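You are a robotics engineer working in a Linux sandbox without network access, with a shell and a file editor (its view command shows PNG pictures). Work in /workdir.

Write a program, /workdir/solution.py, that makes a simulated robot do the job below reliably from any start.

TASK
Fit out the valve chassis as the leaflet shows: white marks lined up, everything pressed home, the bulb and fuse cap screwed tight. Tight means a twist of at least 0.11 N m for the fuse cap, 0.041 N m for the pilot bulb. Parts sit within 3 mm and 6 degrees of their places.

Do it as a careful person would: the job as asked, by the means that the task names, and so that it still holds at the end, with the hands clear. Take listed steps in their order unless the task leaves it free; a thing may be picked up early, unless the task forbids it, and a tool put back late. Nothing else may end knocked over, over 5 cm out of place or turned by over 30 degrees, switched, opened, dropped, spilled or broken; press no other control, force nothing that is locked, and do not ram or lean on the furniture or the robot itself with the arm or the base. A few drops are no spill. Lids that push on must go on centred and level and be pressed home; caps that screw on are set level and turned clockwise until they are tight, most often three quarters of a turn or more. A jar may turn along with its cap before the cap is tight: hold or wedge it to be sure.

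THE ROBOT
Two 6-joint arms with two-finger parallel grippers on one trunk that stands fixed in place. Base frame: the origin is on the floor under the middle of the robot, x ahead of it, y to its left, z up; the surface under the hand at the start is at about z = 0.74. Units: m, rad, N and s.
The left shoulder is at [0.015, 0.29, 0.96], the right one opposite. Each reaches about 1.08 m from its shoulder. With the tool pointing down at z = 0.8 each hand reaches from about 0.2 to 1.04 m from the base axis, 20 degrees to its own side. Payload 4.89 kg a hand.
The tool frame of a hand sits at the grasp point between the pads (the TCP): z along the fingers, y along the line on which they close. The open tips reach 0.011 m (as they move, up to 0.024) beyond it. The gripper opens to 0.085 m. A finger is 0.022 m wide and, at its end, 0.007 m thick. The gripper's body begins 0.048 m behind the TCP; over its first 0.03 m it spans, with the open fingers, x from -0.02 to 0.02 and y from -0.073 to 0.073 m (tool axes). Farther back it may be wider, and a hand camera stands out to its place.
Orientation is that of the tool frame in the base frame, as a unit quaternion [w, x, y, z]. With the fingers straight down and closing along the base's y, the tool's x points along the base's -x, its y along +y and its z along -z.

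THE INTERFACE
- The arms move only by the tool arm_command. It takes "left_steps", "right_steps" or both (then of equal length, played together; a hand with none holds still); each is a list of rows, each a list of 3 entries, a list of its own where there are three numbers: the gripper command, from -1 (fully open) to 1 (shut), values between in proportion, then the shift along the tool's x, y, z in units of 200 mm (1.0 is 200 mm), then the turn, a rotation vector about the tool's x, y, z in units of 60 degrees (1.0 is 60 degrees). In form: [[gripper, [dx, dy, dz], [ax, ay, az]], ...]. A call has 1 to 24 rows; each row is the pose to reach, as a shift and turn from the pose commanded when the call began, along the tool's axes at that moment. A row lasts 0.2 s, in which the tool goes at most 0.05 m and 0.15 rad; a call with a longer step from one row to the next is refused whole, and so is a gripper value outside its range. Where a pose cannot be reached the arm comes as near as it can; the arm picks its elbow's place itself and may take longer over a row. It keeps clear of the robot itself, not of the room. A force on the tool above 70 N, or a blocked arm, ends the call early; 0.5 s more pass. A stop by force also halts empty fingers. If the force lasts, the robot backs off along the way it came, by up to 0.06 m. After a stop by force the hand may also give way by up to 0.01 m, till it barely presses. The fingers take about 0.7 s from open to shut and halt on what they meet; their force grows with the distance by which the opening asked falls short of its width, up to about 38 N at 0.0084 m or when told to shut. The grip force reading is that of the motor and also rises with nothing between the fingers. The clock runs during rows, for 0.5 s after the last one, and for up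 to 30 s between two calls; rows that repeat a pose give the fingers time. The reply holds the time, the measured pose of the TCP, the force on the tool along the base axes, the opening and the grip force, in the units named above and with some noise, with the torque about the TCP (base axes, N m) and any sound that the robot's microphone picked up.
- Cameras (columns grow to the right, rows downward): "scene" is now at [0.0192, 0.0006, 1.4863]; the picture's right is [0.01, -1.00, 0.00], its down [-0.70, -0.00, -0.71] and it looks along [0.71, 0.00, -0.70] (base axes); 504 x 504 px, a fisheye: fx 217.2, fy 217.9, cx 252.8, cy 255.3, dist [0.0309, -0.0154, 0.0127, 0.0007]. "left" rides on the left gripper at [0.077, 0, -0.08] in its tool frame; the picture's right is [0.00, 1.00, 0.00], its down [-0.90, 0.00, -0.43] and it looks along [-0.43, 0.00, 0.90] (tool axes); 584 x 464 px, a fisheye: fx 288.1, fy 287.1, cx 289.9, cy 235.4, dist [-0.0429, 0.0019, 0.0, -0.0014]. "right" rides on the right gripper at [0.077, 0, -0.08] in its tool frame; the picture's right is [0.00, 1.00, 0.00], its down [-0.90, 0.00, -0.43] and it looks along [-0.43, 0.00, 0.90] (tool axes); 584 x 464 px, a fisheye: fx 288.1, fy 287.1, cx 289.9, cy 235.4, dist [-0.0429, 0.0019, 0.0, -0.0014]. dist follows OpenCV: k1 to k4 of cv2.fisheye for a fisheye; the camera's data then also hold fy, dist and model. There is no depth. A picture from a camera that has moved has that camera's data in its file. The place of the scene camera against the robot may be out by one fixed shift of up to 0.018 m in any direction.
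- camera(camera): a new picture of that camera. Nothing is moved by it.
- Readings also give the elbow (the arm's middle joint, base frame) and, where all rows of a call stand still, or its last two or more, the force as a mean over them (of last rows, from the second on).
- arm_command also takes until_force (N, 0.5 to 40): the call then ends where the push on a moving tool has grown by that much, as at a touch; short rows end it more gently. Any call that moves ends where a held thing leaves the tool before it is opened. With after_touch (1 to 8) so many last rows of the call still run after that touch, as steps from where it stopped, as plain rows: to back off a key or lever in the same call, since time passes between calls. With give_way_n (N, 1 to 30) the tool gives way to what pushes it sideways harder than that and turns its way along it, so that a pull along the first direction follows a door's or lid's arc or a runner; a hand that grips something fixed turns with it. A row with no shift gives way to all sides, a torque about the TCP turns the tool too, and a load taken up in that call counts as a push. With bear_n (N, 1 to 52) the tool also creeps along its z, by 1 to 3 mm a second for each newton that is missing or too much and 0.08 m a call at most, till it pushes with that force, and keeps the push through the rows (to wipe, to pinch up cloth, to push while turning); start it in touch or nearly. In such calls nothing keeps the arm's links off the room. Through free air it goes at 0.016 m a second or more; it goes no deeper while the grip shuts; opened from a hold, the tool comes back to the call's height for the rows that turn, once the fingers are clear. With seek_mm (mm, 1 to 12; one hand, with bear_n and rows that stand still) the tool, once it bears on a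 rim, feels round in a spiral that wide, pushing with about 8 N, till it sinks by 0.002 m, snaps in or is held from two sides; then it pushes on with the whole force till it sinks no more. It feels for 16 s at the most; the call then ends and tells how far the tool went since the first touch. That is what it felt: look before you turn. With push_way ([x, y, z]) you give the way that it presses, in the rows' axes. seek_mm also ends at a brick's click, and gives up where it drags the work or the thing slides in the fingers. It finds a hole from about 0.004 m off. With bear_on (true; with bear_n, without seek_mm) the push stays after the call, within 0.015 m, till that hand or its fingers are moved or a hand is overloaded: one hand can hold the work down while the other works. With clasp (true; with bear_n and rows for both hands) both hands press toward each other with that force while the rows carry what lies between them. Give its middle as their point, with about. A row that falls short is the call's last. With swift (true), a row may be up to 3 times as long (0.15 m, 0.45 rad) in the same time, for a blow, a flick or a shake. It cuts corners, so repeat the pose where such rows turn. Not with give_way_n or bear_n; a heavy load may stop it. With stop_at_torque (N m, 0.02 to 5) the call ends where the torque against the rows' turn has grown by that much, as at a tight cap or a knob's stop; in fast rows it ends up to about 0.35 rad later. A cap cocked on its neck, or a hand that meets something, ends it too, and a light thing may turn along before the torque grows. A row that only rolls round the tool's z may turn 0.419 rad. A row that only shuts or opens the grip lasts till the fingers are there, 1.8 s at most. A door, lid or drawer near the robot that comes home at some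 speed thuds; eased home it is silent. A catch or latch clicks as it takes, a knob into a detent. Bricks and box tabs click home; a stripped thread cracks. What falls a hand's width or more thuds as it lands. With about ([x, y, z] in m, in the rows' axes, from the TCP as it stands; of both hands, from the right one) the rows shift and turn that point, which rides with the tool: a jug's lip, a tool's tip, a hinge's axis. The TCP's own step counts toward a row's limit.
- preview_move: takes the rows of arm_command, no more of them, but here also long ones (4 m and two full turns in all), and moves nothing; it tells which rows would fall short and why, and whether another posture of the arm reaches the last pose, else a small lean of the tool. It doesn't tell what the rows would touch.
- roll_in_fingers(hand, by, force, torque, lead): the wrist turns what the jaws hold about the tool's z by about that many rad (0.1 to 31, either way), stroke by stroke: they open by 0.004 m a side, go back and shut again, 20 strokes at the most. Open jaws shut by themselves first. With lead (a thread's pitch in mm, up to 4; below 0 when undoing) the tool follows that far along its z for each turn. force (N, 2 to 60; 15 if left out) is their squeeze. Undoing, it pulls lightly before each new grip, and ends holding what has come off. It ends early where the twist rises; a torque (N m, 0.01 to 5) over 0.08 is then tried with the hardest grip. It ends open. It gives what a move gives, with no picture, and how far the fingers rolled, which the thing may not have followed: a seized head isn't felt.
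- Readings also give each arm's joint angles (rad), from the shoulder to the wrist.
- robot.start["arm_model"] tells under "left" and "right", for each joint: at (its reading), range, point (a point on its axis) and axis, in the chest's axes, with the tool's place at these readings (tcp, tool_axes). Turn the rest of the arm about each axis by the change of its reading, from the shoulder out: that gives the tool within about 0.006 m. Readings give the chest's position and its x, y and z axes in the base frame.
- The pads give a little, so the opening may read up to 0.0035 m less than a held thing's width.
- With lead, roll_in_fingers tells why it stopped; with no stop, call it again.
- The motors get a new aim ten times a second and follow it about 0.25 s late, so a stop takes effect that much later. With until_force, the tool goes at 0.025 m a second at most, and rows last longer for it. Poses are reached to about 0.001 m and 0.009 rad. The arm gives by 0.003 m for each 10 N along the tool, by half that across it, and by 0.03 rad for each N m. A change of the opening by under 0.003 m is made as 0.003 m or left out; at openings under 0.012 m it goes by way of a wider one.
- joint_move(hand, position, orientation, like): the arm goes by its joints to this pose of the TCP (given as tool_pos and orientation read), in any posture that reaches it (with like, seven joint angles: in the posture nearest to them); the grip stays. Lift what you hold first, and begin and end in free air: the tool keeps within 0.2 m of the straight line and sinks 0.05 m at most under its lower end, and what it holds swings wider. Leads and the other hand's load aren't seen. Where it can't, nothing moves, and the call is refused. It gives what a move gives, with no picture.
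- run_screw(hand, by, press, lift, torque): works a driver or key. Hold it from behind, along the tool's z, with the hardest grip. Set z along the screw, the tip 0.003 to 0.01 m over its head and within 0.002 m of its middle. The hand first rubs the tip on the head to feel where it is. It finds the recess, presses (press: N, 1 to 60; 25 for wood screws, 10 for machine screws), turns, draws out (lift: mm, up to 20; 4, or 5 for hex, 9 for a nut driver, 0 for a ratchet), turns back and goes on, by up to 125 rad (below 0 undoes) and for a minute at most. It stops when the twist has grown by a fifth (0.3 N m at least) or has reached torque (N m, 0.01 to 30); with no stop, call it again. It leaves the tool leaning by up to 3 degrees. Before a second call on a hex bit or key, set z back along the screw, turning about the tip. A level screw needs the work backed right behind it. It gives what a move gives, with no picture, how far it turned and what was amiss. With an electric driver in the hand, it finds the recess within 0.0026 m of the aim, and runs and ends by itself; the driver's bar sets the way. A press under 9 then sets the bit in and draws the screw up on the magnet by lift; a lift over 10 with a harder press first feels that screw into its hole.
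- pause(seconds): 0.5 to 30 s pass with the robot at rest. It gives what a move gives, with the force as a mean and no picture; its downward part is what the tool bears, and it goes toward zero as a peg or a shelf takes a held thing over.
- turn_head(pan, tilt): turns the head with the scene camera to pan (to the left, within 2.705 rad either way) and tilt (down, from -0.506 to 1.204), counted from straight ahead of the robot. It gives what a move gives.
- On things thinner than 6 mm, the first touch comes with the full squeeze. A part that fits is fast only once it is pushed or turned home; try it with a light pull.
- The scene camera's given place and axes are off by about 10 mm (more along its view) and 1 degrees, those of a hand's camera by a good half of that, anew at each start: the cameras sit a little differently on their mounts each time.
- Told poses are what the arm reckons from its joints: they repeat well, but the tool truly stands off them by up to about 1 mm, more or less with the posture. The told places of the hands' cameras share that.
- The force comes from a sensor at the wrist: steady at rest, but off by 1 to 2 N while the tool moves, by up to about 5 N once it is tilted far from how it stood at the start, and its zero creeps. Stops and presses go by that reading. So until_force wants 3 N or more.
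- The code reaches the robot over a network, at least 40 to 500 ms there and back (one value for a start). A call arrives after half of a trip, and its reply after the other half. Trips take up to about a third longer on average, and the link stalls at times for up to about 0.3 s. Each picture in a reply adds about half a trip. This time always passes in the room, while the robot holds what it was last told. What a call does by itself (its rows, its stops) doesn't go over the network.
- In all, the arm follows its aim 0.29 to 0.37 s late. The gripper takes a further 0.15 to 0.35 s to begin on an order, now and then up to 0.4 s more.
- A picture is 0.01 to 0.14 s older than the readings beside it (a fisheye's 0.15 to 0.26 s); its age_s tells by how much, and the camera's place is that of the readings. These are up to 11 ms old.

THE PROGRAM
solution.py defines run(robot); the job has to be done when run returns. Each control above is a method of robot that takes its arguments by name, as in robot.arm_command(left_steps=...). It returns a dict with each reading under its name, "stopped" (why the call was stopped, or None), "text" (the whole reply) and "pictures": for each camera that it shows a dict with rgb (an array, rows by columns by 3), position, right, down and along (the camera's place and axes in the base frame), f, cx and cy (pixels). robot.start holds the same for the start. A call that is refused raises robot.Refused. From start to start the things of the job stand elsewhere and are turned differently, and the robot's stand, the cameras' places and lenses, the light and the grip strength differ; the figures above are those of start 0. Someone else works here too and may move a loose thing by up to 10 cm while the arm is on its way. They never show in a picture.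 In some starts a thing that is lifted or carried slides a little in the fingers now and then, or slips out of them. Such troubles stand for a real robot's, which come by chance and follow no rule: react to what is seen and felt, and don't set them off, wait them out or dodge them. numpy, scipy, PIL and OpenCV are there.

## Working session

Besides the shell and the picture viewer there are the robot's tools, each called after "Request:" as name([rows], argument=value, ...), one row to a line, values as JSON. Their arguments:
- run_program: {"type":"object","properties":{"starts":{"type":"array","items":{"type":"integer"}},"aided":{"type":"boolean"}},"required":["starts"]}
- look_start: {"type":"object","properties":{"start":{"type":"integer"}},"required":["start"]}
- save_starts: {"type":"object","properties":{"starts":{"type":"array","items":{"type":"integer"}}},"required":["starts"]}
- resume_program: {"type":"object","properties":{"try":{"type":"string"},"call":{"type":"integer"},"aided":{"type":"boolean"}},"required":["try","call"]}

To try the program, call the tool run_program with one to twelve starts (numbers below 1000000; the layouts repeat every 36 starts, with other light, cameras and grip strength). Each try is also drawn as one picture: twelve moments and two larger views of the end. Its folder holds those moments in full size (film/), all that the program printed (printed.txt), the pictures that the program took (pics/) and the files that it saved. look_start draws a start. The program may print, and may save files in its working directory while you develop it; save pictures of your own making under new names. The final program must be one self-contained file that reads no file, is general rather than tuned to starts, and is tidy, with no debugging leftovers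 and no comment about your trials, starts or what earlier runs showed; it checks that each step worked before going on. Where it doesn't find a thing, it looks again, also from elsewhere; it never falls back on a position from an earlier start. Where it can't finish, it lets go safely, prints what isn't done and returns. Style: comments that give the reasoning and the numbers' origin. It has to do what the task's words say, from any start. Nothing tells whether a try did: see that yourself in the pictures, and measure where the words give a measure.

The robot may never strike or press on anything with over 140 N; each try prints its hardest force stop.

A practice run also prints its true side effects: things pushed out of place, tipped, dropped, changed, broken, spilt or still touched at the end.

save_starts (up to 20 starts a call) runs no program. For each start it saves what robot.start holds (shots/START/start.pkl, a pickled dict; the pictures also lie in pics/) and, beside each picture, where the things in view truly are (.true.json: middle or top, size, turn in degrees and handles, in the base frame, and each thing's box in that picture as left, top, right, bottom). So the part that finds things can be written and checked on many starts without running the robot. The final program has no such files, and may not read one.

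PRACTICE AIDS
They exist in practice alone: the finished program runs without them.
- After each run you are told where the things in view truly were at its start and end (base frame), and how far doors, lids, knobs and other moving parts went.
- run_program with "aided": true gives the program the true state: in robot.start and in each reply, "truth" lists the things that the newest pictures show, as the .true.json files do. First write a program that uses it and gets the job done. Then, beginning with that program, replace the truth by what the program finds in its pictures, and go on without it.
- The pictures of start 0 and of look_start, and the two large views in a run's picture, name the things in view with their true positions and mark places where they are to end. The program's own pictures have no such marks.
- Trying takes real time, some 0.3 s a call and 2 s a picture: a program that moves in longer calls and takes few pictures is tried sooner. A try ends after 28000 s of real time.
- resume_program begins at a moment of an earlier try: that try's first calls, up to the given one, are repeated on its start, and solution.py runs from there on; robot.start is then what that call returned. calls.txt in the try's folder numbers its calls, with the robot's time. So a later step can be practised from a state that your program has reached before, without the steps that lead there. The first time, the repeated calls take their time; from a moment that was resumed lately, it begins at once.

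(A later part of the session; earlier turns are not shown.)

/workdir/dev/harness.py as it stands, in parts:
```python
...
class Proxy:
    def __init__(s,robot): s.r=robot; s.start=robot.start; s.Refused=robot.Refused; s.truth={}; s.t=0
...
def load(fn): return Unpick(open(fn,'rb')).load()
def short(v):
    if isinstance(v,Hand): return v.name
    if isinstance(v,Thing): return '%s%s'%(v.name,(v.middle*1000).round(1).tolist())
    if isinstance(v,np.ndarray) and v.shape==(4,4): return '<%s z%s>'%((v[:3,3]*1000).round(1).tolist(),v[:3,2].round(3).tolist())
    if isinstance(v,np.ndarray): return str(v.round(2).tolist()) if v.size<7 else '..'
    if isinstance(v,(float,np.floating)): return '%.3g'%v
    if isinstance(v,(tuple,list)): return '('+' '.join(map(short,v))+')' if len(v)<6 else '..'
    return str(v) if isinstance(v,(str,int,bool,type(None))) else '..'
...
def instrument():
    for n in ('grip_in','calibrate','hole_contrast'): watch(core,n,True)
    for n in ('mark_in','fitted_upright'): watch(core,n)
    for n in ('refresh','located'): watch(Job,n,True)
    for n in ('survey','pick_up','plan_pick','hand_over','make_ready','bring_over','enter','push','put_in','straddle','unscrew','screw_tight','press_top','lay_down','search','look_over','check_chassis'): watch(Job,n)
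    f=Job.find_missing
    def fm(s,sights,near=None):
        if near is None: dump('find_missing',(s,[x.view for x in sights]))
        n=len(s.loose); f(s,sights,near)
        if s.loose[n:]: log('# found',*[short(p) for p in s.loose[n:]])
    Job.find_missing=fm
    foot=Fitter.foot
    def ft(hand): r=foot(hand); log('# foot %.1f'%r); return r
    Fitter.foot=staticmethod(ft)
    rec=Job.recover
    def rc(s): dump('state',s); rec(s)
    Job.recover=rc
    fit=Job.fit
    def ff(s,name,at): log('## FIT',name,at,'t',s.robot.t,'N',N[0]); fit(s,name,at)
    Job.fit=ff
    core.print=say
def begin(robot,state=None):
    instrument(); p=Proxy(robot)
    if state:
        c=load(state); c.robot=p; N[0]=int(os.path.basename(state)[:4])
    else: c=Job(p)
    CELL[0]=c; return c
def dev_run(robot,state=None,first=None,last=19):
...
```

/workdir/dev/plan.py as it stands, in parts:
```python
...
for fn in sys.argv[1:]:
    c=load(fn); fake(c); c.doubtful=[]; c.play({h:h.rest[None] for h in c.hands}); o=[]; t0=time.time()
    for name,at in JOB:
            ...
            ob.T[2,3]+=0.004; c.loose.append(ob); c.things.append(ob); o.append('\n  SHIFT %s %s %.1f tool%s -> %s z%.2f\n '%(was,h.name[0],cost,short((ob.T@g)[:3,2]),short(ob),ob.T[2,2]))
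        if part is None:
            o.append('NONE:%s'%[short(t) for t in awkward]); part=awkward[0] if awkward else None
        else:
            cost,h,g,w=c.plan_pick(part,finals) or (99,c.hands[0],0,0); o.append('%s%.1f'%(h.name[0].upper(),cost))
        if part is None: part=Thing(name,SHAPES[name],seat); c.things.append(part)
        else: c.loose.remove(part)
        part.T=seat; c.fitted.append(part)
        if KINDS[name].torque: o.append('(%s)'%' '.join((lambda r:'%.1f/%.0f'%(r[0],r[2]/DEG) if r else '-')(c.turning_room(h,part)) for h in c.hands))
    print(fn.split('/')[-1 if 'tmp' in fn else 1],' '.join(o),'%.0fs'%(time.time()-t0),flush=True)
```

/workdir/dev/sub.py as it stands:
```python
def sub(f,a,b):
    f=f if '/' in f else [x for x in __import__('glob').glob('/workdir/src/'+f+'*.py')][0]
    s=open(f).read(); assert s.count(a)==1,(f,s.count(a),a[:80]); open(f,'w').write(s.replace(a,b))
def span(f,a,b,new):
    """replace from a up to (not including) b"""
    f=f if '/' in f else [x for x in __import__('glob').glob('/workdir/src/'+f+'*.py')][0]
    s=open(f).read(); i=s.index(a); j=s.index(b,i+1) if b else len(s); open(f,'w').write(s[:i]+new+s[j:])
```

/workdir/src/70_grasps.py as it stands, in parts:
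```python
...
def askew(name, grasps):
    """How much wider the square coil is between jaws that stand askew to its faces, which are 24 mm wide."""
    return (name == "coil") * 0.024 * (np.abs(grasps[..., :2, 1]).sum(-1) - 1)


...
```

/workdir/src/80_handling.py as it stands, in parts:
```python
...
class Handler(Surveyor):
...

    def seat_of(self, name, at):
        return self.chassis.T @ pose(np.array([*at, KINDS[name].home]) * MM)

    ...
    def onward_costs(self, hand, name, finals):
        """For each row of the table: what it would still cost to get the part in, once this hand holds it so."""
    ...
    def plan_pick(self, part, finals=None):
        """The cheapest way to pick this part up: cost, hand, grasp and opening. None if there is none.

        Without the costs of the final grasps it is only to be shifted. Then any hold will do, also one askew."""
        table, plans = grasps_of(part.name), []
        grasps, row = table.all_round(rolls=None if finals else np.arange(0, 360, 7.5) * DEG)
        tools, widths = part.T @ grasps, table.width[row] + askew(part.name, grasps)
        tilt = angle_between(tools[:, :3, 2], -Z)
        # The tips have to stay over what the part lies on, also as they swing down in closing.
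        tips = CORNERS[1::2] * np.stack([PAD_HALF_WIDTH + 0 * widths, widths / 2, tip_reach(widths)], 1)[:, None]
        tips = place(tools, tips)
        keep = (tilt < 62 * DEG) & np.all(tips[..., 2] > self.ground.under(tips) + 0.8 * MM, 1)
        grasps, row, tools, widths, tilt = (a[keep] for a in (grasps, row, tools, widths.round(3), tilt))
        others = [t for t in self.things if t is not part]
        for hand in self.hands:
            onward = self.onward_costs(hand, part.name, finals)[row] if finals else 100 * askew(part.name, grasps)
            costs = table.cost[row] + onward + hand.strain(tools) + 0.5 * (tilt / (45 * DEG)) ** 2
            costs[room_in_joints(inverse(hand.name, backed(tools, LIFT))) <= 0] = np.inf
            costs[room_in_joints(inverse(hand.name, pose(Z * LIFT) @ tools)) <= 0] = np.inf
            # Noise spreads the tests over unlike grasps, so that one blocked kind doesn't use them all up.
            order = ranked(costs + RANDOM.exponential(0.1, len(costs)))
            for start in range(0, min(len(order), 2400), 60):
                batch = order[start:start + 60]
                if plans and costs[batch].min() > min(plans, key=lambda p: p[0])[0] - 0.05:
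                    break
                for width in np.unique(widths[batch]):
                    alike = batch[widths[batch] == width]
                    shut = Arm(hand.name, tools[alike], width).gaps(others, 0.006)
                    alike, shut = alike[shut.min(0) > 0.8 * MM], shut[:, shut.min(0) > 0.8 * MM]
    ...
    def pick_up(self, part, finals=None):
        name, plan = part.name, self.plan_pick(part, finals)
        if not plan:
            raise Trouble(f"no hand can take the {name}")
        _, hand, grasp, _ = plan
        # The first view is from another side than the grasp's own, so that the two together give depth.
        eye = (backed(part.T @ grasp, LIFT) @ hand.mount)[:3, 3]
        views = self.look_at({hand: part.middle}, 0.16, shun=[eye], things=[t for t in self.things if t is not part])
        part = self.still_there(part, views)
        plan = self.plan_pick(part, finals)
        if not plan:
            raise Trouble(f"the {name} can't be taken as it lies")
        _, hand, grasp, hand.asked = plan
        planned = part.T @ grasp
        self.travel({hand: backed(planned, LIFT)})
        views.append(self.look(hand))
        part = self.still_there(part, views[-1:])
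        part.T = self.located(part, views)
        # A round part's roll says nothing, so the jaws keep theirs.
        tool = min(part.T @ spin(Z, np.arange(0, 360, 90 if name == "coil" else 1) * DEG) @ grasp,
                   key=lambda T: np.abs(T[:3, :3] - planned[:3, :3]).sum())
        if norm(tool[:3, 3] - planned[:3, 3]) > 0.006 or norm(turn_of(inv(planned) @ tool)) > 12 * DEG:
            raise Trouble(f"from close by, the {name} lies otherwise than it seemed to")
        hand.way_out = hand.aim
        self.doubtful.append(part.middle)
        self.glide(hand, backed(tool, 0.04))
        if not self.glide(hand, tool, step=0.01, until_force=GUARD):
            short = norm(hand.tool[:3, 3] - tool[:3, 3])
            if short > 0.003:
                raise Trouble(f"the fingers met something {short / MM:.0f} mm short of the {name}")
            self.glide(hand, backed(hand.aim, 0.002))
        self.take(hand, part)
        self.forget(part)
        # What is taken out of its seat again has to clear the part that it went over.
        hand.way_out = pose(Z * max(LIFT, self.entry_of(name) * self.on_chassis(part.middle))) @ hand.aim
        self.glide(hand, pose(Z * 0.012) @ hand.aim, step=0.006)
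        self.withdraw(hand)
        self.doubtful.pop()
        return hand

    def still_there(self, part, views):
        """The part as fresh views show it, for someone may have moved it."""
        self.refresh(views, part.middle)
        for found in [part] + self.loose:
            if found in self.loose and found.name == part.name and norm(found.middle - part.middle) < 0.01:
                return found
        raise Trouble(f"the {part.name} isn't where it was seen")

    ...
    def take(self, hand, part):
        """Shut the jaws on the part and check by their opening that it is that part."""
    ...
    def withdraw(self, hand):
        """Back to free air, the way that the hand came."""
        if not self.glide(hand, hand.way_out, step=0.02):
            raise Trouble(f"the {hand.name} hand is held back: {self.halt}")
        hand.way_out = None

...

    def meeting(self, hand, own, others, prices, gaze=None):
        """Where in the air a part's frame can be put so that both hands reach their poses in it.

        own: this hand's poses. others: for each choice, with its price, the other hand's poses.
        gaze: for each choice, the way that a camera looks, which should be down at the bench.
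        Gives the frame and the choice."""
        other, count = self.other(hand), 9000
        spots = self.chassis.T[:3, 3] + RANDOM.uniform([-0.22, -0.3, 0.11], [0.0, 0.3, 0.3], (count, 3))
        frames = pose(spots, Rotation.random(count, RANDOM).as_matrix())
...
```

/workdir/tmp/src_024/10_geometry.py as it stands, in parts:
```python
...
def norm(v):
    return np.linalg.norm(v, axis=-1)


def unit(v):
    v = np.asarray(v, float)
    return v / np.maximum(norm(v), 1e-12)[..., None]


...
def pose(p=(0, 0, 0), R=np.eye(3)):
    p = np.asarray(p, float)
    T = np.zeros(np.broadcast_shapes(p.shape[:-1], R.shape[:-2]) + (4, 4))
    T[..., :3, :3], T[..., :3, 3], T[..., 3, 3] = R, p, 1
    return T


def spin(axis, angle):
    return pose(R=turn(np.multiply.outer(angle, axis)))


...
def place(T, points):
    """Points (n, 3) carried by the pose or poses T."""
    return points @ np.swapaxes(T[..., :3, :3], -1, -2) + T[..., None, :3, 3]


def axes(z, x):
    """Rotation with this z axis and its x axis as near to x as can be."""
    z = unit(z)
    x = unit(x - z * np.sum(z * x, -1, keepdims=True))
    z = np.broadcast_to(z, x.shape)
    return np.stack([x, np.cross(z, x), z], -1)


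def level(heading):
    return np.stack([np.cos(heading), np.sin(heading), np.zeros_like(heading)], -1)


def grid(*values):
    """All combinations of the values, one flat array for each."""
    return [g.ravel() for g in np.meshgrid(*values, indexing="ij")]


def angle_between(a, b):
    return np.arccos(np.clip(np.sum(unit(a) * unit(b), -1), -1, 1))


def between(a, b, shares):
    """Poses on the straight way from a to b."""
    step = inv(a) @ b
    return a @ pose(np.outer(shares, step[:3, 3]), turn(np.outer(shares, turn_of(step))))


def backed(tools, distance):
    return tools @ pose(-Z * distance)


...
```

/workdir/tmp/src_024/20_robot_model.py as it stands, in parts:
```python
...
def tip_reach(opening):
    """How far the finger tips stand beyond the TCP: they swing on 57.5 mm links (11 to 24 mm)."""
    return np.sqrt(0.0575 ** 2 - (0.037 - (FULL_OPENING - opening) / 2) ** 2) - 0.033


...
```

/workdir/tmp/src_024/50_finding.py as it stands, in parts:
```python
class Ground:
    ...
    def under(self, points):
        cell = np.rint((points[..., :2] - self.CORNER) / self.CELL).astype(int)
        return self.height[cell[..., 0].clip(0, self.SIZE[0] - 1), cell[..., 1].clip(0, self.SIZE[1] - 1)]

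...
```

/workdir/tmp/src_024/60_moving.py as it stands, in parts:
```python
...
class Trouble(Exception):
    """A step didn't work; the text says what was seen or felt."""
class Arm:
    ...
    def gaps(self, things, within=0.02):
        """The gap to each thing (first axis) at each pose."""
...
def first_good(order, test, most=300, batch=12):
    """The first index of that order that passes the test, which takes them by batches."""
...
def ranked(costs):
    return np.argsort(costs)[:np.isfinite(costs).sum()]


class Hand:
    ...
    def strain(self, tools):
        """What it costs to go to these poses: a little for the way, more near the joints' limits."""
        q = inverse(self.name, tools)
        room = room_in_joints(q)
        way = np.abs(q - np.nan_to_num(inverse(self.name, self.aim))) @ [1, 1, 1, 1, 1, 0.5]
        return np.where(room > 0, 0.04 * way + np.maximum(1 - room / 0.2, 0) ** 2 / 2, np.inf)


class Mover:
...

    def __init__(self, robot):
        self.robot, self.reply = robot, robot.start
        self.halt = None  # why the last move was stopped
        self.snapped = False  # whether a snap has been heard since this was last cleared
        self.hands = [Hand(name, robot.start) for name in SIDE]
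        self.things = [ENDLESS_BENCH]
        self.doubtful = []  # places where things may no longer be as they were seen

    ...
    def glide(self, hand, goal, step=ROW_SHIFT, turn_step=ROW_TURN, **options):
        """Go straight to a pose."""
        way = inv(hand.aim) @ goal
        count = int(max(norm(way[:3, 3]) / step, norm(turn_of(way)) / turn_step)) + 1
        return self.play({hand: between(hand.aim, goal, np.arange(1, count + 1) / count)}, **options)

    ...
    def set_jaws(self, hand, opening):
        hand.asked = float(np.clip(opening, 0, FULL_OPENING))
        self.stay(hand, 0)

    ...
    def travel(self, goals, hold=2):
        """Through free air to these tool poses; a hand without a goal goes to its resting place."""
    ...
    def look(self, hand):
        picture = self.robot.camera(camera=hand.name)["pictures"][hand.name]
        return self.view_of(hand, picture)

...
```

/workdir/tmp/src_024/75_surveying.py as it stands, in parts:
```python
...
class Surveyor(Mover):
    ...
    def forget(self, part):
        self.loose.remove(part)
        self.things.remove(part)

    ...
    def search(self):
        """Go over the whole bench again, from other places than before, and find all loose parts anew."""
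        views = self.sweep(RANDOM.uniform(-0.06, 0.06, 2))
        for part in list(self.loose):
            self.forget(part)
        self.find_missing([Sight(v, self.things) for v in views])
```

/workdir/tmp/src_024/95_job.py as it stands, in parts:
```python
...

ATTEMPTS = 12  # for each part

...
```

View /workdir/tmp/a.png

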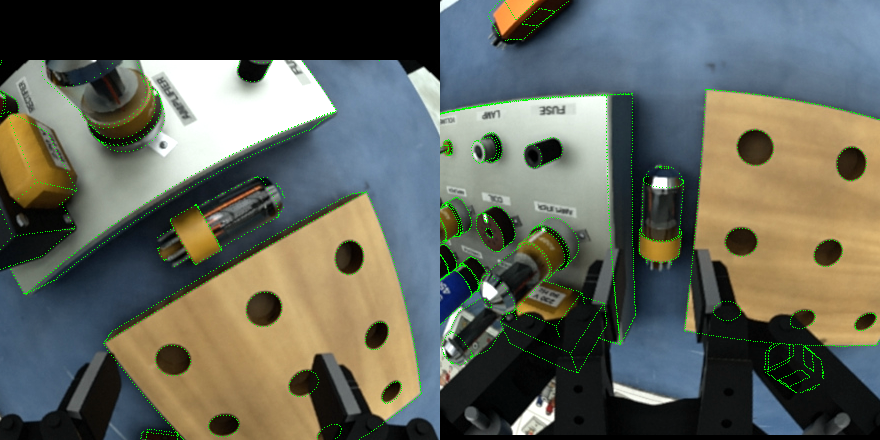

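```bash
cd /workdir && export OMP_NUM_THREADS=1 OPENBLAS_NUM_THREADS=1 && cat > tmp/e1.py <<'EOF'
import sys; sys.path.insert(0,'dev')
from sub import *
sub('80','''    def seat_of(self, name, at):''','''    def __init__(self, robot):
        super().__init__(robot)
        self.misses = []  # picks that failed: the part's kind and its middle, and the tool's pose

    def seat_of(self, name, at):''')
sub('80','''        Without the costs of the final grasps it is only to be shifted. Then any hold will do, also one askew."""
        table, plans = grasps_of(part.name), []
''','''        Without the costs of the final grasps it is only to be shifted. Then any hold will do, also one askew.
        After three misses it is only good for shifting, and after five not even for that."""
        table, plans = grasps_of(part.name), []
        missed = [T for name, middle, T in self.misses if name == part.name and norm(middle - part.middle) < 0.02]
        if len(missed) >= (3 if finals else 5):
            return None
''')
sub('80','''        others = [t for t in self.things if t is not part]
        for hand in self.hands:
            onward = self.onward_costs(hand, part.name, finals)[row] if finals else 100 * askew(part.name, grasps)
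            costs = table.cost[row] + onward + hand.strain(tools) + 0.5 * (tilt / (45 * DEG)) ** 2
''','''        others = [t for t in self.things if t is not part]
        # A grasp within about 10 mm and 25 degrees of one that has missed is likely to miss too.
        again = sum(np.exp(-(norm(tools[:, :3, 3] - T[:3, 3]) / 0.01) ** 2
                           - (angle_between(tools[:, :3, 2], T[:3, 2]) / (25 * DEG)) ** 2) for T in missed)
        for hand in self.hands:
            onward = self.onward_costs(hand, part.name, finals)[row] if finals else 100 * askew(part.name, grasps)
            costs = table.cost[row] + onward + hand.strain(tools) + 0.5 * (tilt / (45 * DEG)) ** 2 + 0.6 * again
''')
sub('80','''        plan = self.plan_pick(part, finals)
        if not plan:
            raise Trouble(f"the {name} can't be taken as it lies")
''','''        plan = self.plan_pick(part, finals)
        self.misses.append((name, part.middle, part.T @ (plan[2] if plan else grasp)))
        if not plan:
            raise Trouble(f"the {name} can't be taken as it lies")
''')
sub('80','''        self.take(hand, part)
        self.forget(part)
''','''        self.take(hand, part)
        self.misses.pop()
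        self.forget(part)
''')
sub('80','''    def meeting(self, hand, own''','''    def ways_out(self, part):
        """The straight ways along which a part can slide into the open, and the cost of each."""
        axis, lengths = part.T[:3, 2], np.arange(0, 0.2, 0.01)
        ways = level(np.arctan2(axis[1], axis[0]) + ROLLS)[:, None] * lengths[:, None]
        points = place(part.T, part.shape.hull) + ways[:, :, None]
        room = np.min([t.gap(points, 0.04).min(-1) for t in self.things[1:] if t is not part], 0)
        edge = np.max([self.things[0].gap((part.middle + ways + 0.08 * d) * [1, 1, 0] + Z * (BENCH_TOP - MM), 1.0)
                       for d in level(ROLLS[::6])], 0)
        # Pushed across its axis, a lying part would roll on by itself.
        costs = 5 * lengths + 60 * (0.04 - room) + 2 * np.abs(np.cross(unit(ways), axis)[..., 2])
        costs[(np.minimum.accumulate(room, 1) < -1.5 * MM) | (room < room[0, 0] + 0.008) | (edge > 0)] = np.inf
        rows = np.flatnonzero(np.isfinite(costs.min(1)))
        return ways[rows, costs[rows].argmin(1)], costs[rows].min(1)

    def plan_shove(self, part):
        """How shut finger tips can push a part into the open: the hand, and its first and last pose. Or None."""
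        ways, prices = self.ways_out(part)
        row, roll, pitch, bank, aside = grid(np.arange(len(ways)), ROLLS[::6], *[np.array([0, 20, -20]) * DEG] * 2,
                                             np.array([0, 4, -4]) * MM)
        ahead = unit(ways[row])
        # The fingers are 13 mm thick. They come down 8 mm behind the part, to 3 mm over the ground.
        behind = np.max((part.middle - place(part.T, part.shape.hull)) @ ahead.T, 0) + 21 * MM
        tips = part.middle - ahead * behind[:, None] + np.cross(Z, ahead) * aside[:, None]
        tips[:, 2] = self.ground.under(part.middle) + 3 * MM + PAD_HALF_WIDTH * np.sin(np.hypot(pitch, bank))
        starts = backed(pose(tips, axes(-Z, ahead)) @ spin(Y, pitch) @ spin(X, bank) @ spin(Z, roll), tip_reach(0.0))
        ends = pose(ways[row] + 8 * MM * ahead) @ starts
        costs = np.array([prices[row] + np.hypot(pitch, bank) + 60 * np.abs(aside) + hand.strain(starts)
                          + hand.strain(pose(Z * LIFT) @ ends) for hand in self.hands])
        others = [t for t in self.things if t is not part]

        def good(batch):
            side, i = np.unravel_index(batch[0], costs.shape)
            down = between(pose(Z * LIFT) @ starts[i], starts[i], np.linspace(0, 1, 5))
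            along = between(starts[i], ends[i], np.linspace(0, 1, 12))
            return np.array([all(Arm(self.hands[side].name, tools, 0.0).gaps(things).min() > 2 * MM
                                 for tools, things in ((down, self.things), (along, others)))])

        best = first_good(ranked(costs.ravel()), good, most=1000, batch=1)
        if best is None:
            return None
        side, i = np.unravel_index(best, costs.shape)
        return self.hands[side], starts[i], ends[i]

    def shove(self, part, hand, start, end):
        """Slide a part that open jaws can't get round, as in the lane between the chassis and the rack."""
        self.set_jaws(hand, 0)
        self.travel({hand: pose(Z * LIFT) @ start})
        self.forget(self.still_there(part, [self.look(hand)]))
        self.doubtful.append(part.middle + end[:3, 3] - start[:3, 3])
        hand.way_out = hand.aim
        if self.glide(hand, start, step=0.01, until_force=GUARD):
            self.glide(hand, end, step=0.005, until_force=GUARD)
            self.glide(hand, pose(8 * MM * unit(start[:3, 3] - end[:3, 3])) @ hand.aim)
            hand.way_out = pose(Z * LIFT) @ hand.aim
        self.withdraw(hand)

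    def meeting(self, hand, own''')
sub('95','''        if part is None:
            self.search()
''','''        if part is None:
            for stuck in awkward:
                plan = self.plan_shove(stuck)
                if plan:
                    self.shove(stuck, *plan)
                    raise Trouble(f"a {name} had to be pushed into the open first")
            self.misses = []
            self.search()
''')
sub('95','ATTEMPTS = 12','ATTEMPTS = 16')
sub('dev/harness.py','''c=load(state); c.robot=p;''','''c=load(state); c.misses=getattr(c,'misses',[]); c.robot=p;''')
sub('dev/harness.py',"""'lay_down','search'""","""'lay_down','plan_shove','shove','search'""")
sub('dev/plan.py',"c.doubtful=[];","c.doubtful=[]; c.misses=[];")
sub('dev/plan.py',"""o.append('NONE:%s'%[short(t) for t in awkward]);""","""o.append('NONE:%s'%[(short(t),short(c.plan_shove(t))) for t in awkward]);""")
EOF
python3 tmp/e1.py && cat > tmp/t1.py <<'EOF'
import sys; sys.path.insert(0,'/workdir/dev')
from harness import *
c=load('runs/024_start5/rec/0490_state.pkl'); c.misses=[]
for p in c.loose:
    t=time.time(); print(short(p), short(c.plan_shove(p)), '%.1f'%(time.time()-t))
EOF
python3 tmp/t1.py; cat tmp/reg_a.txt
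```

```text
coil[859.7, 366.6, 756.2] (left <[838.1, 308.6, 767.2] z[0.0, 0.0, -1.0]> <[872.3, 400.4, 767.2] z[0.0, 0.0, -1.0]>) 0.5
coil[562.6, 107.6, 756.6] None 0.3
small valve[717.8, 222.5, 754.1] (left <[659.0, 229.4, 767.2] z[0.0, 0.0, -1.0]> <[846.8, 219.9, 767.2] z[0.0, 0.0, -1.0]>) 0.3
can[575.9, -287.0, 758.6] None 0.9
can[568.3, -220.4, 758.9] None 0.4
can[600.0, -98.8, 758.9] (right <[624.8, -155.1, 767.2] z[0.0, 0.0, -1.0]> <[601.5, -102.0, 767.2] z[0.0, 0.0, -1.0]>) 0.7
tuning knob[861.0, -227.8, 748.8] (right <[829.0, -207.8, 767.2] z[0.0, 0.0, -1.0]> <[852.8, -222.7, 767.2] z[0.0, 0.0, -1.0]>) 0.2
hood[841.8, -168.5, 750.5] (right <[823.2, -201.7, 767.2] z[0.0, 0.0, -1.0]> <[874.1, -129.9, 767.2] z[0.0, 0.0, -1.0]>) 1.8
small knob[695.6, -279.7, 764.9] (right <[684.3, -248.1, 783.2] z[0.0, 0.0, -1.0]> <[740.6, -406.4, 783.2] z[0.0, 0.0, -1.0]>) 0.1
small knob[576.5, -149.1, 749.0] (right <[570.0, -116.4, 767.2] z[0.0, 0.0, -1.0]> <[575.4, -143.8, 767.2] z[0.0, 0.0, -1.0]>) 0.1
bulb[584.5, -434.5, 745.9] None 0.0
fuse cap[854.4, -368.6, 749.8] (right <[826.9, -382.3, 767.2] z[0.0, 0.0, -1.0]> <[851.9, -369.8, 767.2] z[0.0, 0.0, -1.0]>) 0.1
fuse[648.8, -226.0, 760.0] None 0.1
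0 19 [] 42s
```

```bash
cd /workdir && export OMP_NUM_THREADS=1 OPENBLAS_NUM_THREADS=1 && cat > tmp/e1.py <<'EOF'
import sys; sys.path.insert(0,'dev')
from sub import *
span('80','''        self.doubtful.append(part.middle + end[:3, 3]''','''    def meeting(''','''        self.doubtful.append(part.middle)
        hand.way_out = hand.aim
        if self.glide(hand, start, step=0.01, until_force=GUARD):
            self.glide(hand, end, step=0.005, until_force=GUARD)
            way = hand.aim[:3, 3] - start[:3, 3]
            self.doubtful[-1] = part.middle + way
            self.glide(hand, pose(-4 * MM * unit(way)) @ hand.aim)
            hand.way_out = pose(Z * LIFT) @ hand.aim
        self.withdraw(hand)

''')
EOF
python3 tmp/e1.py; sed -n 485,495p runs/024_start5/calls.txt | cut -c1-150; cat > solution.py <<'EOF'
import sys; sys.path.insert(0,'/workdir/dev')
from harness import *
def run(robot): dev_run(robot,state='/workdir/runs/024_start5/rec/0490_state.pkl',last=7)
EOF
ls runs/024_start5/rec | grep state | tr '\n' ' '
```

```text
485 863.2 s arm_command
486 864.6 s arm_command
487 866.2 s arm_command
488 867.5 s arm_command
489 871.7 s arm_command
490 872.8 s arm_command
491 881.7 s arm_command
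492 881.8 s camera
493 882.0 s camera
494 884.4 s arm_command
495 884.5 s camera
0050_state.pkl 0075_state.pkl 0091_state.pkl 0107_state.pkl 0171_state.pkl 0226_state.pkl 0289_state.pkl 0321_state.pkl 0374_state.pkl 0437_state.pkl 0490_state.pkl 0503_state.pkl 0524_state.pkl 0527_state.pkl 0549_state.pkl 0552_state.pkl 0573_state.pkl 0580_state.pkl 0606_state.pkl 0609_state.pkl 0627_state.pkl 0634_state.pkl 0659_state.pkl 
```

Request:
resume_program(try="024_start5", call=490, aided=true)

```text
start 5: the program ran to its end; ended at 1160 s after 147 calls; force stops 0; side effects: none; picture: runs/026_start5/film.png
truly, at the start (base frame, m): valve chassis middle [0.733, 0.03, 0.787], turned -90.0 degrees; long fuse middle [0.649, -0.226, 0.76], turned -87.0 degrees; rectifier valve middle [0.889, 0.461, 0.758], turned 53.0 degrees; smoothing capacitor middle [0.884, 0.061, 0.756], turned 99.0 degrees; output valve middle [0.569, 0.296, 0.755], turned 15.0 degrees; output valve middle [0.896, 0.238, 0.755], turned 11.0 degrees; small valve middle [0.719, 0.222, 0.754], turned -93.0 degrees; small valve middle [0.77, 0.495, 0.754], turned 68.0 degrees; small valve middle [0.667, 0.222, 0.771], turned -84.0 degrees; coil module middle [0.562, 0.108, 0.756], turned -59.0 degrees; coil module middle [0.859, 0.365, 0.756], turned 52.0 degrees; screening can middle [0.599, -0.099, 0.759], turned 113.0 degrees; screening can middle [0.568, -0.22, 0.759], turned 81.0 degrees; screening can middle [0.575, -0.288, 0.758], turned 136.0 degrees; pilot bulb middle [0.584, -0.435, 0.746], turned -147.0 degrees; fuse cap middle [0.854, -0.369, 0.75], turned 61.0 degrees
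truly, at the end (base frame, m): valve chassis middle [0.733, 0.03, 0.787], turned -90.0 degrees; long fuse middle [0.649, -0.226, 0.76], turned -87.0 degrees; rectifier valve middle [0.799, 0.092, 0.833], turned -92.0 degrees; smoothing capacitor middle [0.799, 0.03, 0.823], turned -86.0 degrees; output valve middle [0.799, -0.032, 0.829], turned -89.0 degrees; output valve middle [0.799, -0.094, 0.828], turned -91.0 degrees; small valve middle [0.733, -0.094, 0.819], turned -91.0 degrees; small valve middle [0.732, 0.154, 0.819], turned -90.0 degrees; small valve middle [0.733, 0.03, 0.819], turned -89.0 degrees; coil module middle [0.562, 0.108, 0.756], turned -59.0 degrees; coil module middle [0.859, 0.365, 0.756], turned 52.0 degrees; screening can middle [0.599, -0.099, 0.759], turned 113.0 degrees; screening can middle [0.568, -0.22, 0.759], turned 81.0 degrees; screening can middle [0.575, -0.288, 0.758], turned 136.0 degrees; pilot bulb middle [0.584, -0.435, 0.746], turned -147.0 degrees; fuse cap middle [0.854, -0.369, 0.75], turned 61.0 degrees
small valve: a small valve had to be pushed into the open first
small valve: the small valve stopped -2.4 mm from its seat's rim
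small valve: the small valve didn't find its way in
```

```bash
cd /workdir; cut -c1-260 runs/026_start5/log.txt | head -150; cat tmp/reg_a.txt
```

```text
## FIT small valve (124, 0) t 0 N 490
# plan_pick small valve[717.8, 222.5, 754.1] -> None cpu 1.7
# plan_pick small valve[717.8, 222.5, 754.1] -> None cpu 3.1
# plan_shove small valve[717.8, 222.5, 754.1] -> (left <[659.0, 229.4, 767.2] z[0.0, 0.0, -1.0]> <[846.8, 219.9, 767.2] z[0.0, 0.0, -1.0]>) cpu 0.3
491 t880.9 1   l p[480.0, 500.6, 1020.1] F[-0.6, -0.9, 0.0] M[0.15, -0.11, 0.0] w0.0 g37
492 t885.1 17   l p[659.2, 228.9, 837.6] F[0.2, 0.0, -0.1] M[0.02, 0.02, 0.0] w0.0 g37 r p[477.2, -499.2, 1018.3] F[0.9, -0.1, -0.7] M[0.01, 0.14, 0.01] w0.0 g34
493 camera left
# refresh  -> None cpu 0.3
494 t889.1 7 {'until_force': 6}  l p[659.1, 229.6, 767.3] F[-0.4, -0.6, 0.5] M[0.11, -0.08, 0.0] w0.0 g36
495 t894.6 24 {'until_force': 6}  l p[777.8, 223.7, 767.1] F[-0.5, -0.3, -0.1] M[0.05, -0.07, 0.02] w0.0 g37
496 t898.1 14 {'until_force': 6}  l p[846.9, 220.2, 768.0] F[-0.6, -0.9, -0.6] M[0.13, -0.09, 0.0] w0.0 g37
497 t899.0 1   l p[842.6, 219.6, 767.7] F[0.1, -0.6, 0.2] M[0.12, 0.01, 0.0] w0.0 g37
498 t900.5 4   l p[843.1, 220.6, 837.9] F[-0.2, -0.6, -0.4] M[0.13, -0.02, 0.0] w0.0 g37
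# shove small valve[718.5, 220.6, 754.2] left -> None cpu 0.4
!! small valve: a small valve had to be pushed into the open first
499 t902.4 6   l p[865.2, 169.1, 908.1] F[-0.4, -0.9, 0.0] M[0.13, -0.06, 0.02] w0.0 g38 r p[479.7, -500.2, 1020.2] F[0.0, -0.5, -0.2] M[0.06, 0.01, 0.01] w0.0 g34
500 camera left
501 t906.3 15   l p[884.6, 136.6, 899.3] F[0.5, -2.0, 0.7] M[0.26, 0.1, 0.15] w0.0 g37 r p[479.7, -500.1, 1020.2] F[0.0, -0.2, -0.1] M[0.0, 0.01, 0.02] w0.0 g34
502 camera left
# found small valve[896.8, 213.8, 754.3]
# refresh  -> None cpu 0.8
# look_over  -> None cpu 0.8
# plan_pick small valve[896.8, 213.8, 754.3] -> (1.61 left <[-13.8, 0.0, 22.0] z[1.0, -0.0, -0.0]> 0.047) cpu 0.3
# plan_pick small valve[896.8, 213.8, 754.3] -> (1.61 left <[-13.8, 0.0, 22.0] z[1.0, -0.0, -0.0]> 0.047) cpu 0.2
503 t912.7 19   l p[863.7, 216.7, 842.3] F[0.0, -1.4, 0.1] M[0.25, -0.01, 0.03] w0.0 g37 r p[479.8, -500.0, 1020.3] F[0.2, 0.0, 0.0] M[-0.01, 0.03, 0.01] w0.0 g35
504 t914.4 5   l p[858.0, 227.5, 835.4] F[0.0, -0.8, 0.5] M[0.13, -0.02, 0.01] w0.0 g37 r p[479.9, -500.0, 1020.2] F[0.2, -0.6, -0.2] M[0.08, 0.03, 0.01] w0.0 g35
505 camera left
# refresh  -> None cpu 0.1
# plan_pick small valve[896.7, 213.4, 754.2] -> (1.64 left <[-13.8, 0.0, 22.0] z[1.0, -0.0, -0.0]> 0.047) cpu 0.2
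506 t919.8 21   l p[911.0, 213.7, 839.1] F[-0.2, -0.3, 0.0] M[0.1, -0.04, 0.02] w47.6 g0 r p[480.0, -499.9, 1020.2] F[0.2, -0.2, -0.7] M[0.03, 0.02, 0.02] w0.0 g35
507 camera left
# refresh  -> None cpu 0.1
# located small valve[895.7, 213.7, 754.5] -> <[934.6, 213.1, 754.4] z[-0.999, 0.032, -0.006]> cpu 0.3
508 t921.2 1   l p[912.8, 213.9, 808.8] F[0.3, -0.5, 0.6] M[0.12, 0.04, 0.01] w47.6 g0
509 t923.5 5 {'until_force': 6}  l p[912.7, 213.2, 768.3] F[0.0, -0.4, 0.2] M[0.1, 0.0, 0.02] w47.6 g0
510 t924.9 1   l p[912.7, 213.2, 768.3] F[0.1, -0.4, 0.3] M[0.1, 0.01, 0.02] w32.5 g0
511 t926.4 1   l p[912.7, 213.2, 768.3] F[0.1, -0.4, 0.3] M[0.09, 0.01, 0.02] w29.6 g0
512 t927.9 1   l p[912.7, 213.1, 768.4] F[0.0, -0.4, 0.4] M[0.08, -0.01, 0.0] w28.1 g46
513 t929.2 3   l p[912.7, 213.1, 780.7] F[-0.1, -0.7, -0.8] M[0.13, -0.04, -0.02] w28.1 g46
514 t930.5 3   l p[912.8, 213.4, 838.0] F[0.4, -0.5, -0.8] M[0.12, 0.05, -0.01] w28.1 g46
# pick_up small valve[896.6, 214.3, 754.2] -> left cpu 1.0
515 t935.9 21   l p[743.8, 234.9, 866.7] F[0.0, 0.8, -0.7] M[-0.06, -0.07, -0.03] w28.1 g46 r p[738.6, 63.9, 914.0] F[0.4, -0.2, -0.1] M[-0.02, 0.0, 0.06] w85.2 g0
516 t937.6 5   l p[725.4, 229.8, 869.4] F[-0.2, 0.9, -0.8] M[-0.08, -0.09, 0.0] w28.1 g46 r p[689.4, 165.0, 865.6] F[0.4, -0.1, 0.4] M[-0.04, 0.05, 0.07] w85.2 g0
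517 camera right
518 t939.5 5   l p[725.7, 229.5, 869.7] F[-0.2, 0.6, -0.7] M[-0.05, -0.1, 0.02] w28.1 g45
519 camera right
520 t942.2 9   l p[725.5, 229.7, 869.1] F[-0.1, 0.5, -0.3] M[0.02, -0.11, -0.03] w28.1 g46
521 camera right
522 t944.1 5   l p[725.8, 229.7, 868.8] F[-0.4, 0.7, -0.7] M[-0.06, -0.1, 0.03] w28.1 g46
523 camera right
# grip_in small valve -> (<[-22.8, 0.0, 13.2] z[0.999, 0.003, 0.032]> 0.539) cpu 0.8
# mark_in small valve -> None cpu 0.1
524 t950.5 21   l p[617.1, 119.5, 850.7] F[-0.6, 0.5, -0.4] M[0.0, -0.13, 0.06] w28.1 g46 r p[564.6, 83.6, 939.3] F[0.8, -0.1, 0.3] M[-0.01, 0.1, 0.06] w38.4 g0
525 t953.5 6 {'until_force': 6}  r p[589.1, 96.4, 888.4] F[0.3, -0.3, 0.1] M[0.04, 0.03, 0.06] w38.4 g0
526 t954.6 1   r p[589.2, 96.4, 888.4] F[0.0, -0.2, 0.3] M[0.01, 0.01, 0.04] w29.2 g0
527 t956.1 1   r p[589.4, 96.3, 888.4] F[1.1, -0.3, 0.6] M[-0.01, 0.04, 0.03] w26.4 g1
528 t957.4 1   r p[589.5, 96.2, 888.6] F[0.8, -0.7, 0.9] M[0.02, 0.04, 0.04] w26.4 g46
529 t958.7 1   l p[617.1, 119.6, 850.5] F[-0.4, 0.4, -0.1] M[0.01, -0.12, 0.03] w37.6 g0
530 t960.0 3   l p[639.2, 170.3, 873.0] F[-1.1, 0.3, -0.9] M[-0.08, -0.1, 0.08] w37.6 g0
# hand_over left -> right cpu 0.2
531 t963.5 11   l p[731.9, 231.1, 832.6] F[-0.4, 0.9, -0.5] M[-0.1, -0.09, 0.07] w85.2 g0 r p[669.9, 185.5, 881.6] F[0.0, 0.2, 0.6] M[-0.1, 0.09, 0.01] w26.4 g47
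532 camera left
533 t965.3 5   r p[669.9, 185.5, 881.3] F[0.4, -0.2, 0.5] M[-0.08, 0.09, 0.07] w26.4 g46
534 camera left
535 t967.8 8   r p[669.9, 185.6, 881.3] F[0.2, 0.0, 0.3] M[-0.07, 0.07, 0.05] w26.4 g46
536 camera left
537 t969.9 6   r p[670.1, 185.5, 881.7] F[0.0, -0.2, 0.6] M[-0.07, 0.09, 0.05] w26.4 g46
538 camera left
# grip_in small valve -> (<[-0.1, -0.1, 72.6] z[0.01, 0.002, -1.0]> 0.726) cpu 0.8
# mark_in small valve -> 2.35 cpu 0.1
# make_ready left -> (right 0) cpu 6.5
539 t980.1 24   l p[481.6, 500.3, 1021.8] F[-0.2, -0.2, 0.1] M[0.05, -0.05, 0.0] w85.2 g0 r p[732.4, -93.5, 896.7] F[0.4, 0.0, -0.2] M[-0.01, 0.06, 0.03] w25.7 g45
540 t981.0 1   l p[481.5, 500.2, 1022.0] F[-0.1, -0.4, 0.1] M[0.08, -0.01, -0.01] w85.2 g0 r p[732.3, -93.5, 896.9] F[0.4, -0.1, 0.0] M[-0.01, 0.05, 0.02] w25.7 g46
541 camera right
# fitted_upright chassis[733.2, 30.1, 787.2] -> (<[733.0, 30.0, 739.7] z[0.0, 0.0, 1.0]> 0.838) cpu 0.1
542 t983.4 5 {'until_force': 6}  r p[732.1, -93.6, 871.1] F[0.5, -0.1, -0.1] M[0.0, 0.07, 0.03] w25.7 g46
543 t984.7 3   r p[732.1, -93.6, 871.2] F[0.4, -0.1, -0.2] M[0.0, 0.05, 0.04] w25.7 g46
# bring_over right -> <[732.7, -93.7, 853.4] z[0.008, -0.007, -1.0]> cpu 0.7
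544 t985.9 2   r p[733.3, -93.4, 870.2] F[0.2, -0.1, -0.1] M[0.0, 0.04, 0.01] w25.7 g46
545 t988.9 21 {'until_force': 10}  r p[733.0, -94.1, 864.9] F[0.6, 0.0, 1.7] M[-0.01, 0.09, 0.03] w25.7 g45 STOP stopped in row 12 (right hand): the force on the tool changed by as much as was asked; the commanded pose now 
# foot 52.2
546 t990.0 2   r p[733.0, -94.1, 864.8] F[-0.5, -0.6, 4.5] M[0.0, 0.11, 0.04] w25.7 g45
547 t991.1 2   r p[733.1, -94.1, 864.8] F[-0.5, -0.4, 6.3] M[-0.07, 0.2, 0.05] w25.7 g46
548 t992.2 2   r p[733.1, -94.1, 864.8] F[-1.5, -1.0, 8.3] M[-0.02, 0.18, 0.06] w25.7 g45
549 t993.4 2   r p[732.7, -94.2, 864.7] F[0.0, -0.6, 12.3] M[-0.03, 0.05, 0.07] w25.7 g46
550 t994.5 2   r p[733.0, -94.2, 864.7] F[-1.8, -1.2, 14.1] M[-0.06, 0.26, 0.09] w25.7 g46
551 t995.6 2   r p[732.8, -94.2, 864.7] F[-0.7, -1.1, 18.0] M[-0.03, 0.21, 0.13] w25.7 g46
552 t996.7 2   r p[732.8, -94.3, 864.7] F[-0.6, -0.9, 19.9] M[-0.07, 0.2, 0.14] w25.7 g46
553 t997.8 2   r p[732.9, -94.2, 864.8] F[1.5, 0.2, 0.1] M[0.03, 0.05, 0.05] w25.7 g46
# push right -> None cpu 0.0
# foot 52.1
# enter TROUBLE the small valve stopped -2.4 mm from its seat's rim
# put_in TROUBLE the small valve stopped -2.4 mm from its seat's rim
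!! small valve: the small valve stopped -2.4 mm from its seat's rim
554 t998.9 2   r p[732.6, -93.1, 897.0] F[0.2, 0.1, -0.7] M[-0.03, 0.02, 0.02] w25.7 g46
555 t1004.8 21   l p[712.0, -126.0, 872.2] F[0.5, -0.7, 0.4] M[0.13, 0.02, -0.01] w85.2 g0 r p[674.5, -197.4, 871.2] F[-0.9, 0.1, 1.3] M[-0.24, -0.09, -0.18] w25.7 g46
556 camera left
557 t1006.7 5   r p[674.4, -197.0, 871.3] F[-0.6, 0.5, 1.1] M[-0.23, -0.07, -0.11] w25.7 g46
558 camera left
559 t1009.2 8   r p[674.5, -197.1, 871.2] F[-0.2, 0.4, 1.3] M[-0.23, -0.06, -0.07] w25.7 g46
560 camera left
561 t1011.2 6   r p[674.5, -197.1, 871.2] F[-0.3, 0.4, 1.1] M[-0.22, -0.07, -0.08] w25.7 g46
562 camera left
# grip_in small valve -> (<[-0.5, -0.1, 72.5] z[0.009, 0.003, -1.0]> 0.565) cpu 0.8
# mark_in small valve -> 6.05 cpu 0.1
563 t1016.8 18   l p[717.0, -171.6, 868.6] F[-0.1, -0.5, 0.4] M[0.11, -0.03, -0.01] w85.2 g0 r p[695.2, -262.1, 880.1] F[-0.3, 1.0, 1.0] M[-0.24, -0.04, -0.09] w25.7 g46
564 t1021.3 19   l p[715.9, -214.4, 863.4] F[0.0, -0.3, 1.1] M[0.14, -0.01, 0.0] w85.2 g0 r p[708.3, -324.2, 888.0] F[-0.4, 0.8, 1.0] M[-0.22, 0.0, -0.11] w25.7 g46
565 camera left
# mark_in small valve -> 6.27 cpu 0.0
# make_ready right -> (right 0) cpu 4.8
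566 t1030.1 24   l p[478.4, 498.5, 1021.9] F[-0.2, -0.9, 0.2] M[0.15, -0.01, 0.0] w85.2 g0 r p[733.4, -93.2, 896.9] F[-0.1, -0.3, -0.3] M[0.04, -0.02, 0.02] w25.7 g46
567 camera right
# fitted_upright chassis[733.2, 30.1, 787.2] -> (<[733.4, 30.3, 739.9] z[0.0, 0.0, 1.0]> 0.864) cpu 0.1
568 t1032.5 5 {'until_force': 6}  r p[732.3, -93.8, 870.9] F[0.5, -0.2, 0.0] M[0.02, 0.07, 0.02] w25.7 g46
569 t1033.8 3   r p[733.3, -93.7, 870.6] F[0.2, -0.2, -0.7] M[0.03, 0.01, 0.02] w25.7 g46
# bring_over right -> <[733.3, -93.7, 853.5] z[0.008, -0.006, -1.0]> cpu 0.2
570 t1034.9 2   r p[733.3, -93.8, 870.7] F[0.2, -0.2, -0.5] M[0.02, 0.02, 0.01] w25.7 g45
571 t1037.5 21 {'until_force': 10}  r p[733.8, -93.9, 867.7] F[0.2, 0.0, 1.2] M[-0.01, 0.06, 0.03] w25.7 g46 STOP stopped in row 10 (right hand): the force on the tool changed by as much as was asked; the commanded pose now 
# foot 55.1
# foot 55.1
572 t1038.7 2   r p[734.0, -93.5, 869.5] F[0.5, 0.0, -0.7] M[-0.01, 0.07, 0.02] w25.7 g45
573 t1041.3 21 {'until_force': 10}  r p[734.3, -94.2, 866.2] F[1.4, -0.5, 1.0] M[0.02, 0.05, 0.02] w25.7 g46 STOP stopped in row 10 (right hand): the force on the tool changed by as much as was asked; the commanded pose now 
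# foot 53.6
# foot 53.6
574 t1042.4 2   r p[732.6, -92.2, 869.8] F[0.4, -0.1, -0.6] M[-0.01, 0.04, 0.01] w25.7 g46
575 t1044.9 21 {'until_force': 10}  r p[733.2, -92.2, 867.7] F[0.9, 0.2, 0.1] M[-0.04, 0.11, 0.03] w25.7 g46 STOP stopped in row 9 (right hand): the force on the tool changed by as much as was asked; the commanded pose now l
# foot 55.1
# foot 55.1
576 t1046.0 2   r p[732.2, -92.5, 869.4] F[0.3, -0.1, -0.6] M[0.01, 0.04, 0.03] w25.7 g46
577 t1048.4 21 {'until_force': 10}  r p[732.1, -92.3, 867.6] F[0.2, -0.1, 1.2] M[0.03, 0.04, 0.03] w25.7 g46 STOP stopped in row 9 (right hand): the force on the tool changed by as much as was asked; the commanded pose now l
# foot 55.0
# foot 55.0
578 t1049.5 2   r p[731.2, -93.9, 869.6] F[0.1, 0.1, -0.7] M[-0.03, 0.01, 0.01] w25.7 g46
579 t1052.0 21 {'until_force': 10}  r p[731.7, -93.8, 867.6] F[0.3, 0.2, 0.5] M[-0.03, 0.02, 0.02] w25.7 g46 STOP stopped in row 9 (right hand): the force on the tool changed by as much as was asked; the commanded pose now l
# foot 55.0
# foot 55.0
580 t1053.1 2   r p[732.0, -94.8, 869.3] F[0.0, 0.0, -0.5] M[-0.03, 0.01, 0.03] w25.7 g46
581 t1055.6 21 {'until_force': 10}  r p[732.7, -94.7, 867.4] F[0.1, 0.1, 0.5] M[-0.01, 0.05, 0.03] w25.7 g46 STOP stopped in row 9 (right hand): the force on the tool changed by as much as was asked; the commanded pose now l
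# foot 54.8
# foot 54.8
582 t1056.7 2   r p[732.8, -94.6, 870.3] F[0.6, -0.1, -0.7] M[-0.01, 0.09, 0.01] w25.7 g46
583 t1059.2 21 {'until_force': 10}  r p[733.6, -94.5, 867.2] F[0.8, 0.7, 0.2] M[0.0, -0.02, 0.02] w25.7 g46 STOP stopped in row 9 (right hand): the force on the tool changed by as much as was asked; the commanded pose now l
# foot 54.6
# foot 54.6
584 t1060.3 2   r p[734.1, -93.3, 870.4] F[0.5, -0.2, -0.7] M[0.0, 0.07, 0.03] w25.7 g46
585 t1063.1 21 {'until_force': 10}  r p[734.9, -93.7, 866.2] F[0.7, -0.7, 1.0] M[-0.05, -0.04, 0.03] w25.7 g45 STOP stopped in row 11 (right hand): the force on the tool changed by as much as was asked; the commanded pose now 
# foot 53.6
# foot 53.6
586 t1064.2 2   r p[732.4, -90.7, 869.8] F[0.4, -0.2, -0.2] M[0.02, 0.04, 0.02] w25.7 g46
587 t1066.7 21 {'until_force': 10}  r p[732.1, -91.0, 867.6] F[0.2, 0.3, 0.6] M[-0.03, 0.02, 0.03] w25.7 g46 STOP stopped in row 9 (right hand): the force on the tool changed by as much as was asked; the commanded pose now l
0 19 [] 42s
1 19 [] 39s
2 19 [] 37s
3 19 [] 33s
4 19 [] 31s
5 19 [] 38s
6 19 [] 37s
7 19 [] 33s
8 19 [] 35s
9 19 ['output valve[882.0, 97.8, 755.6] d13 a1'] 38s
```

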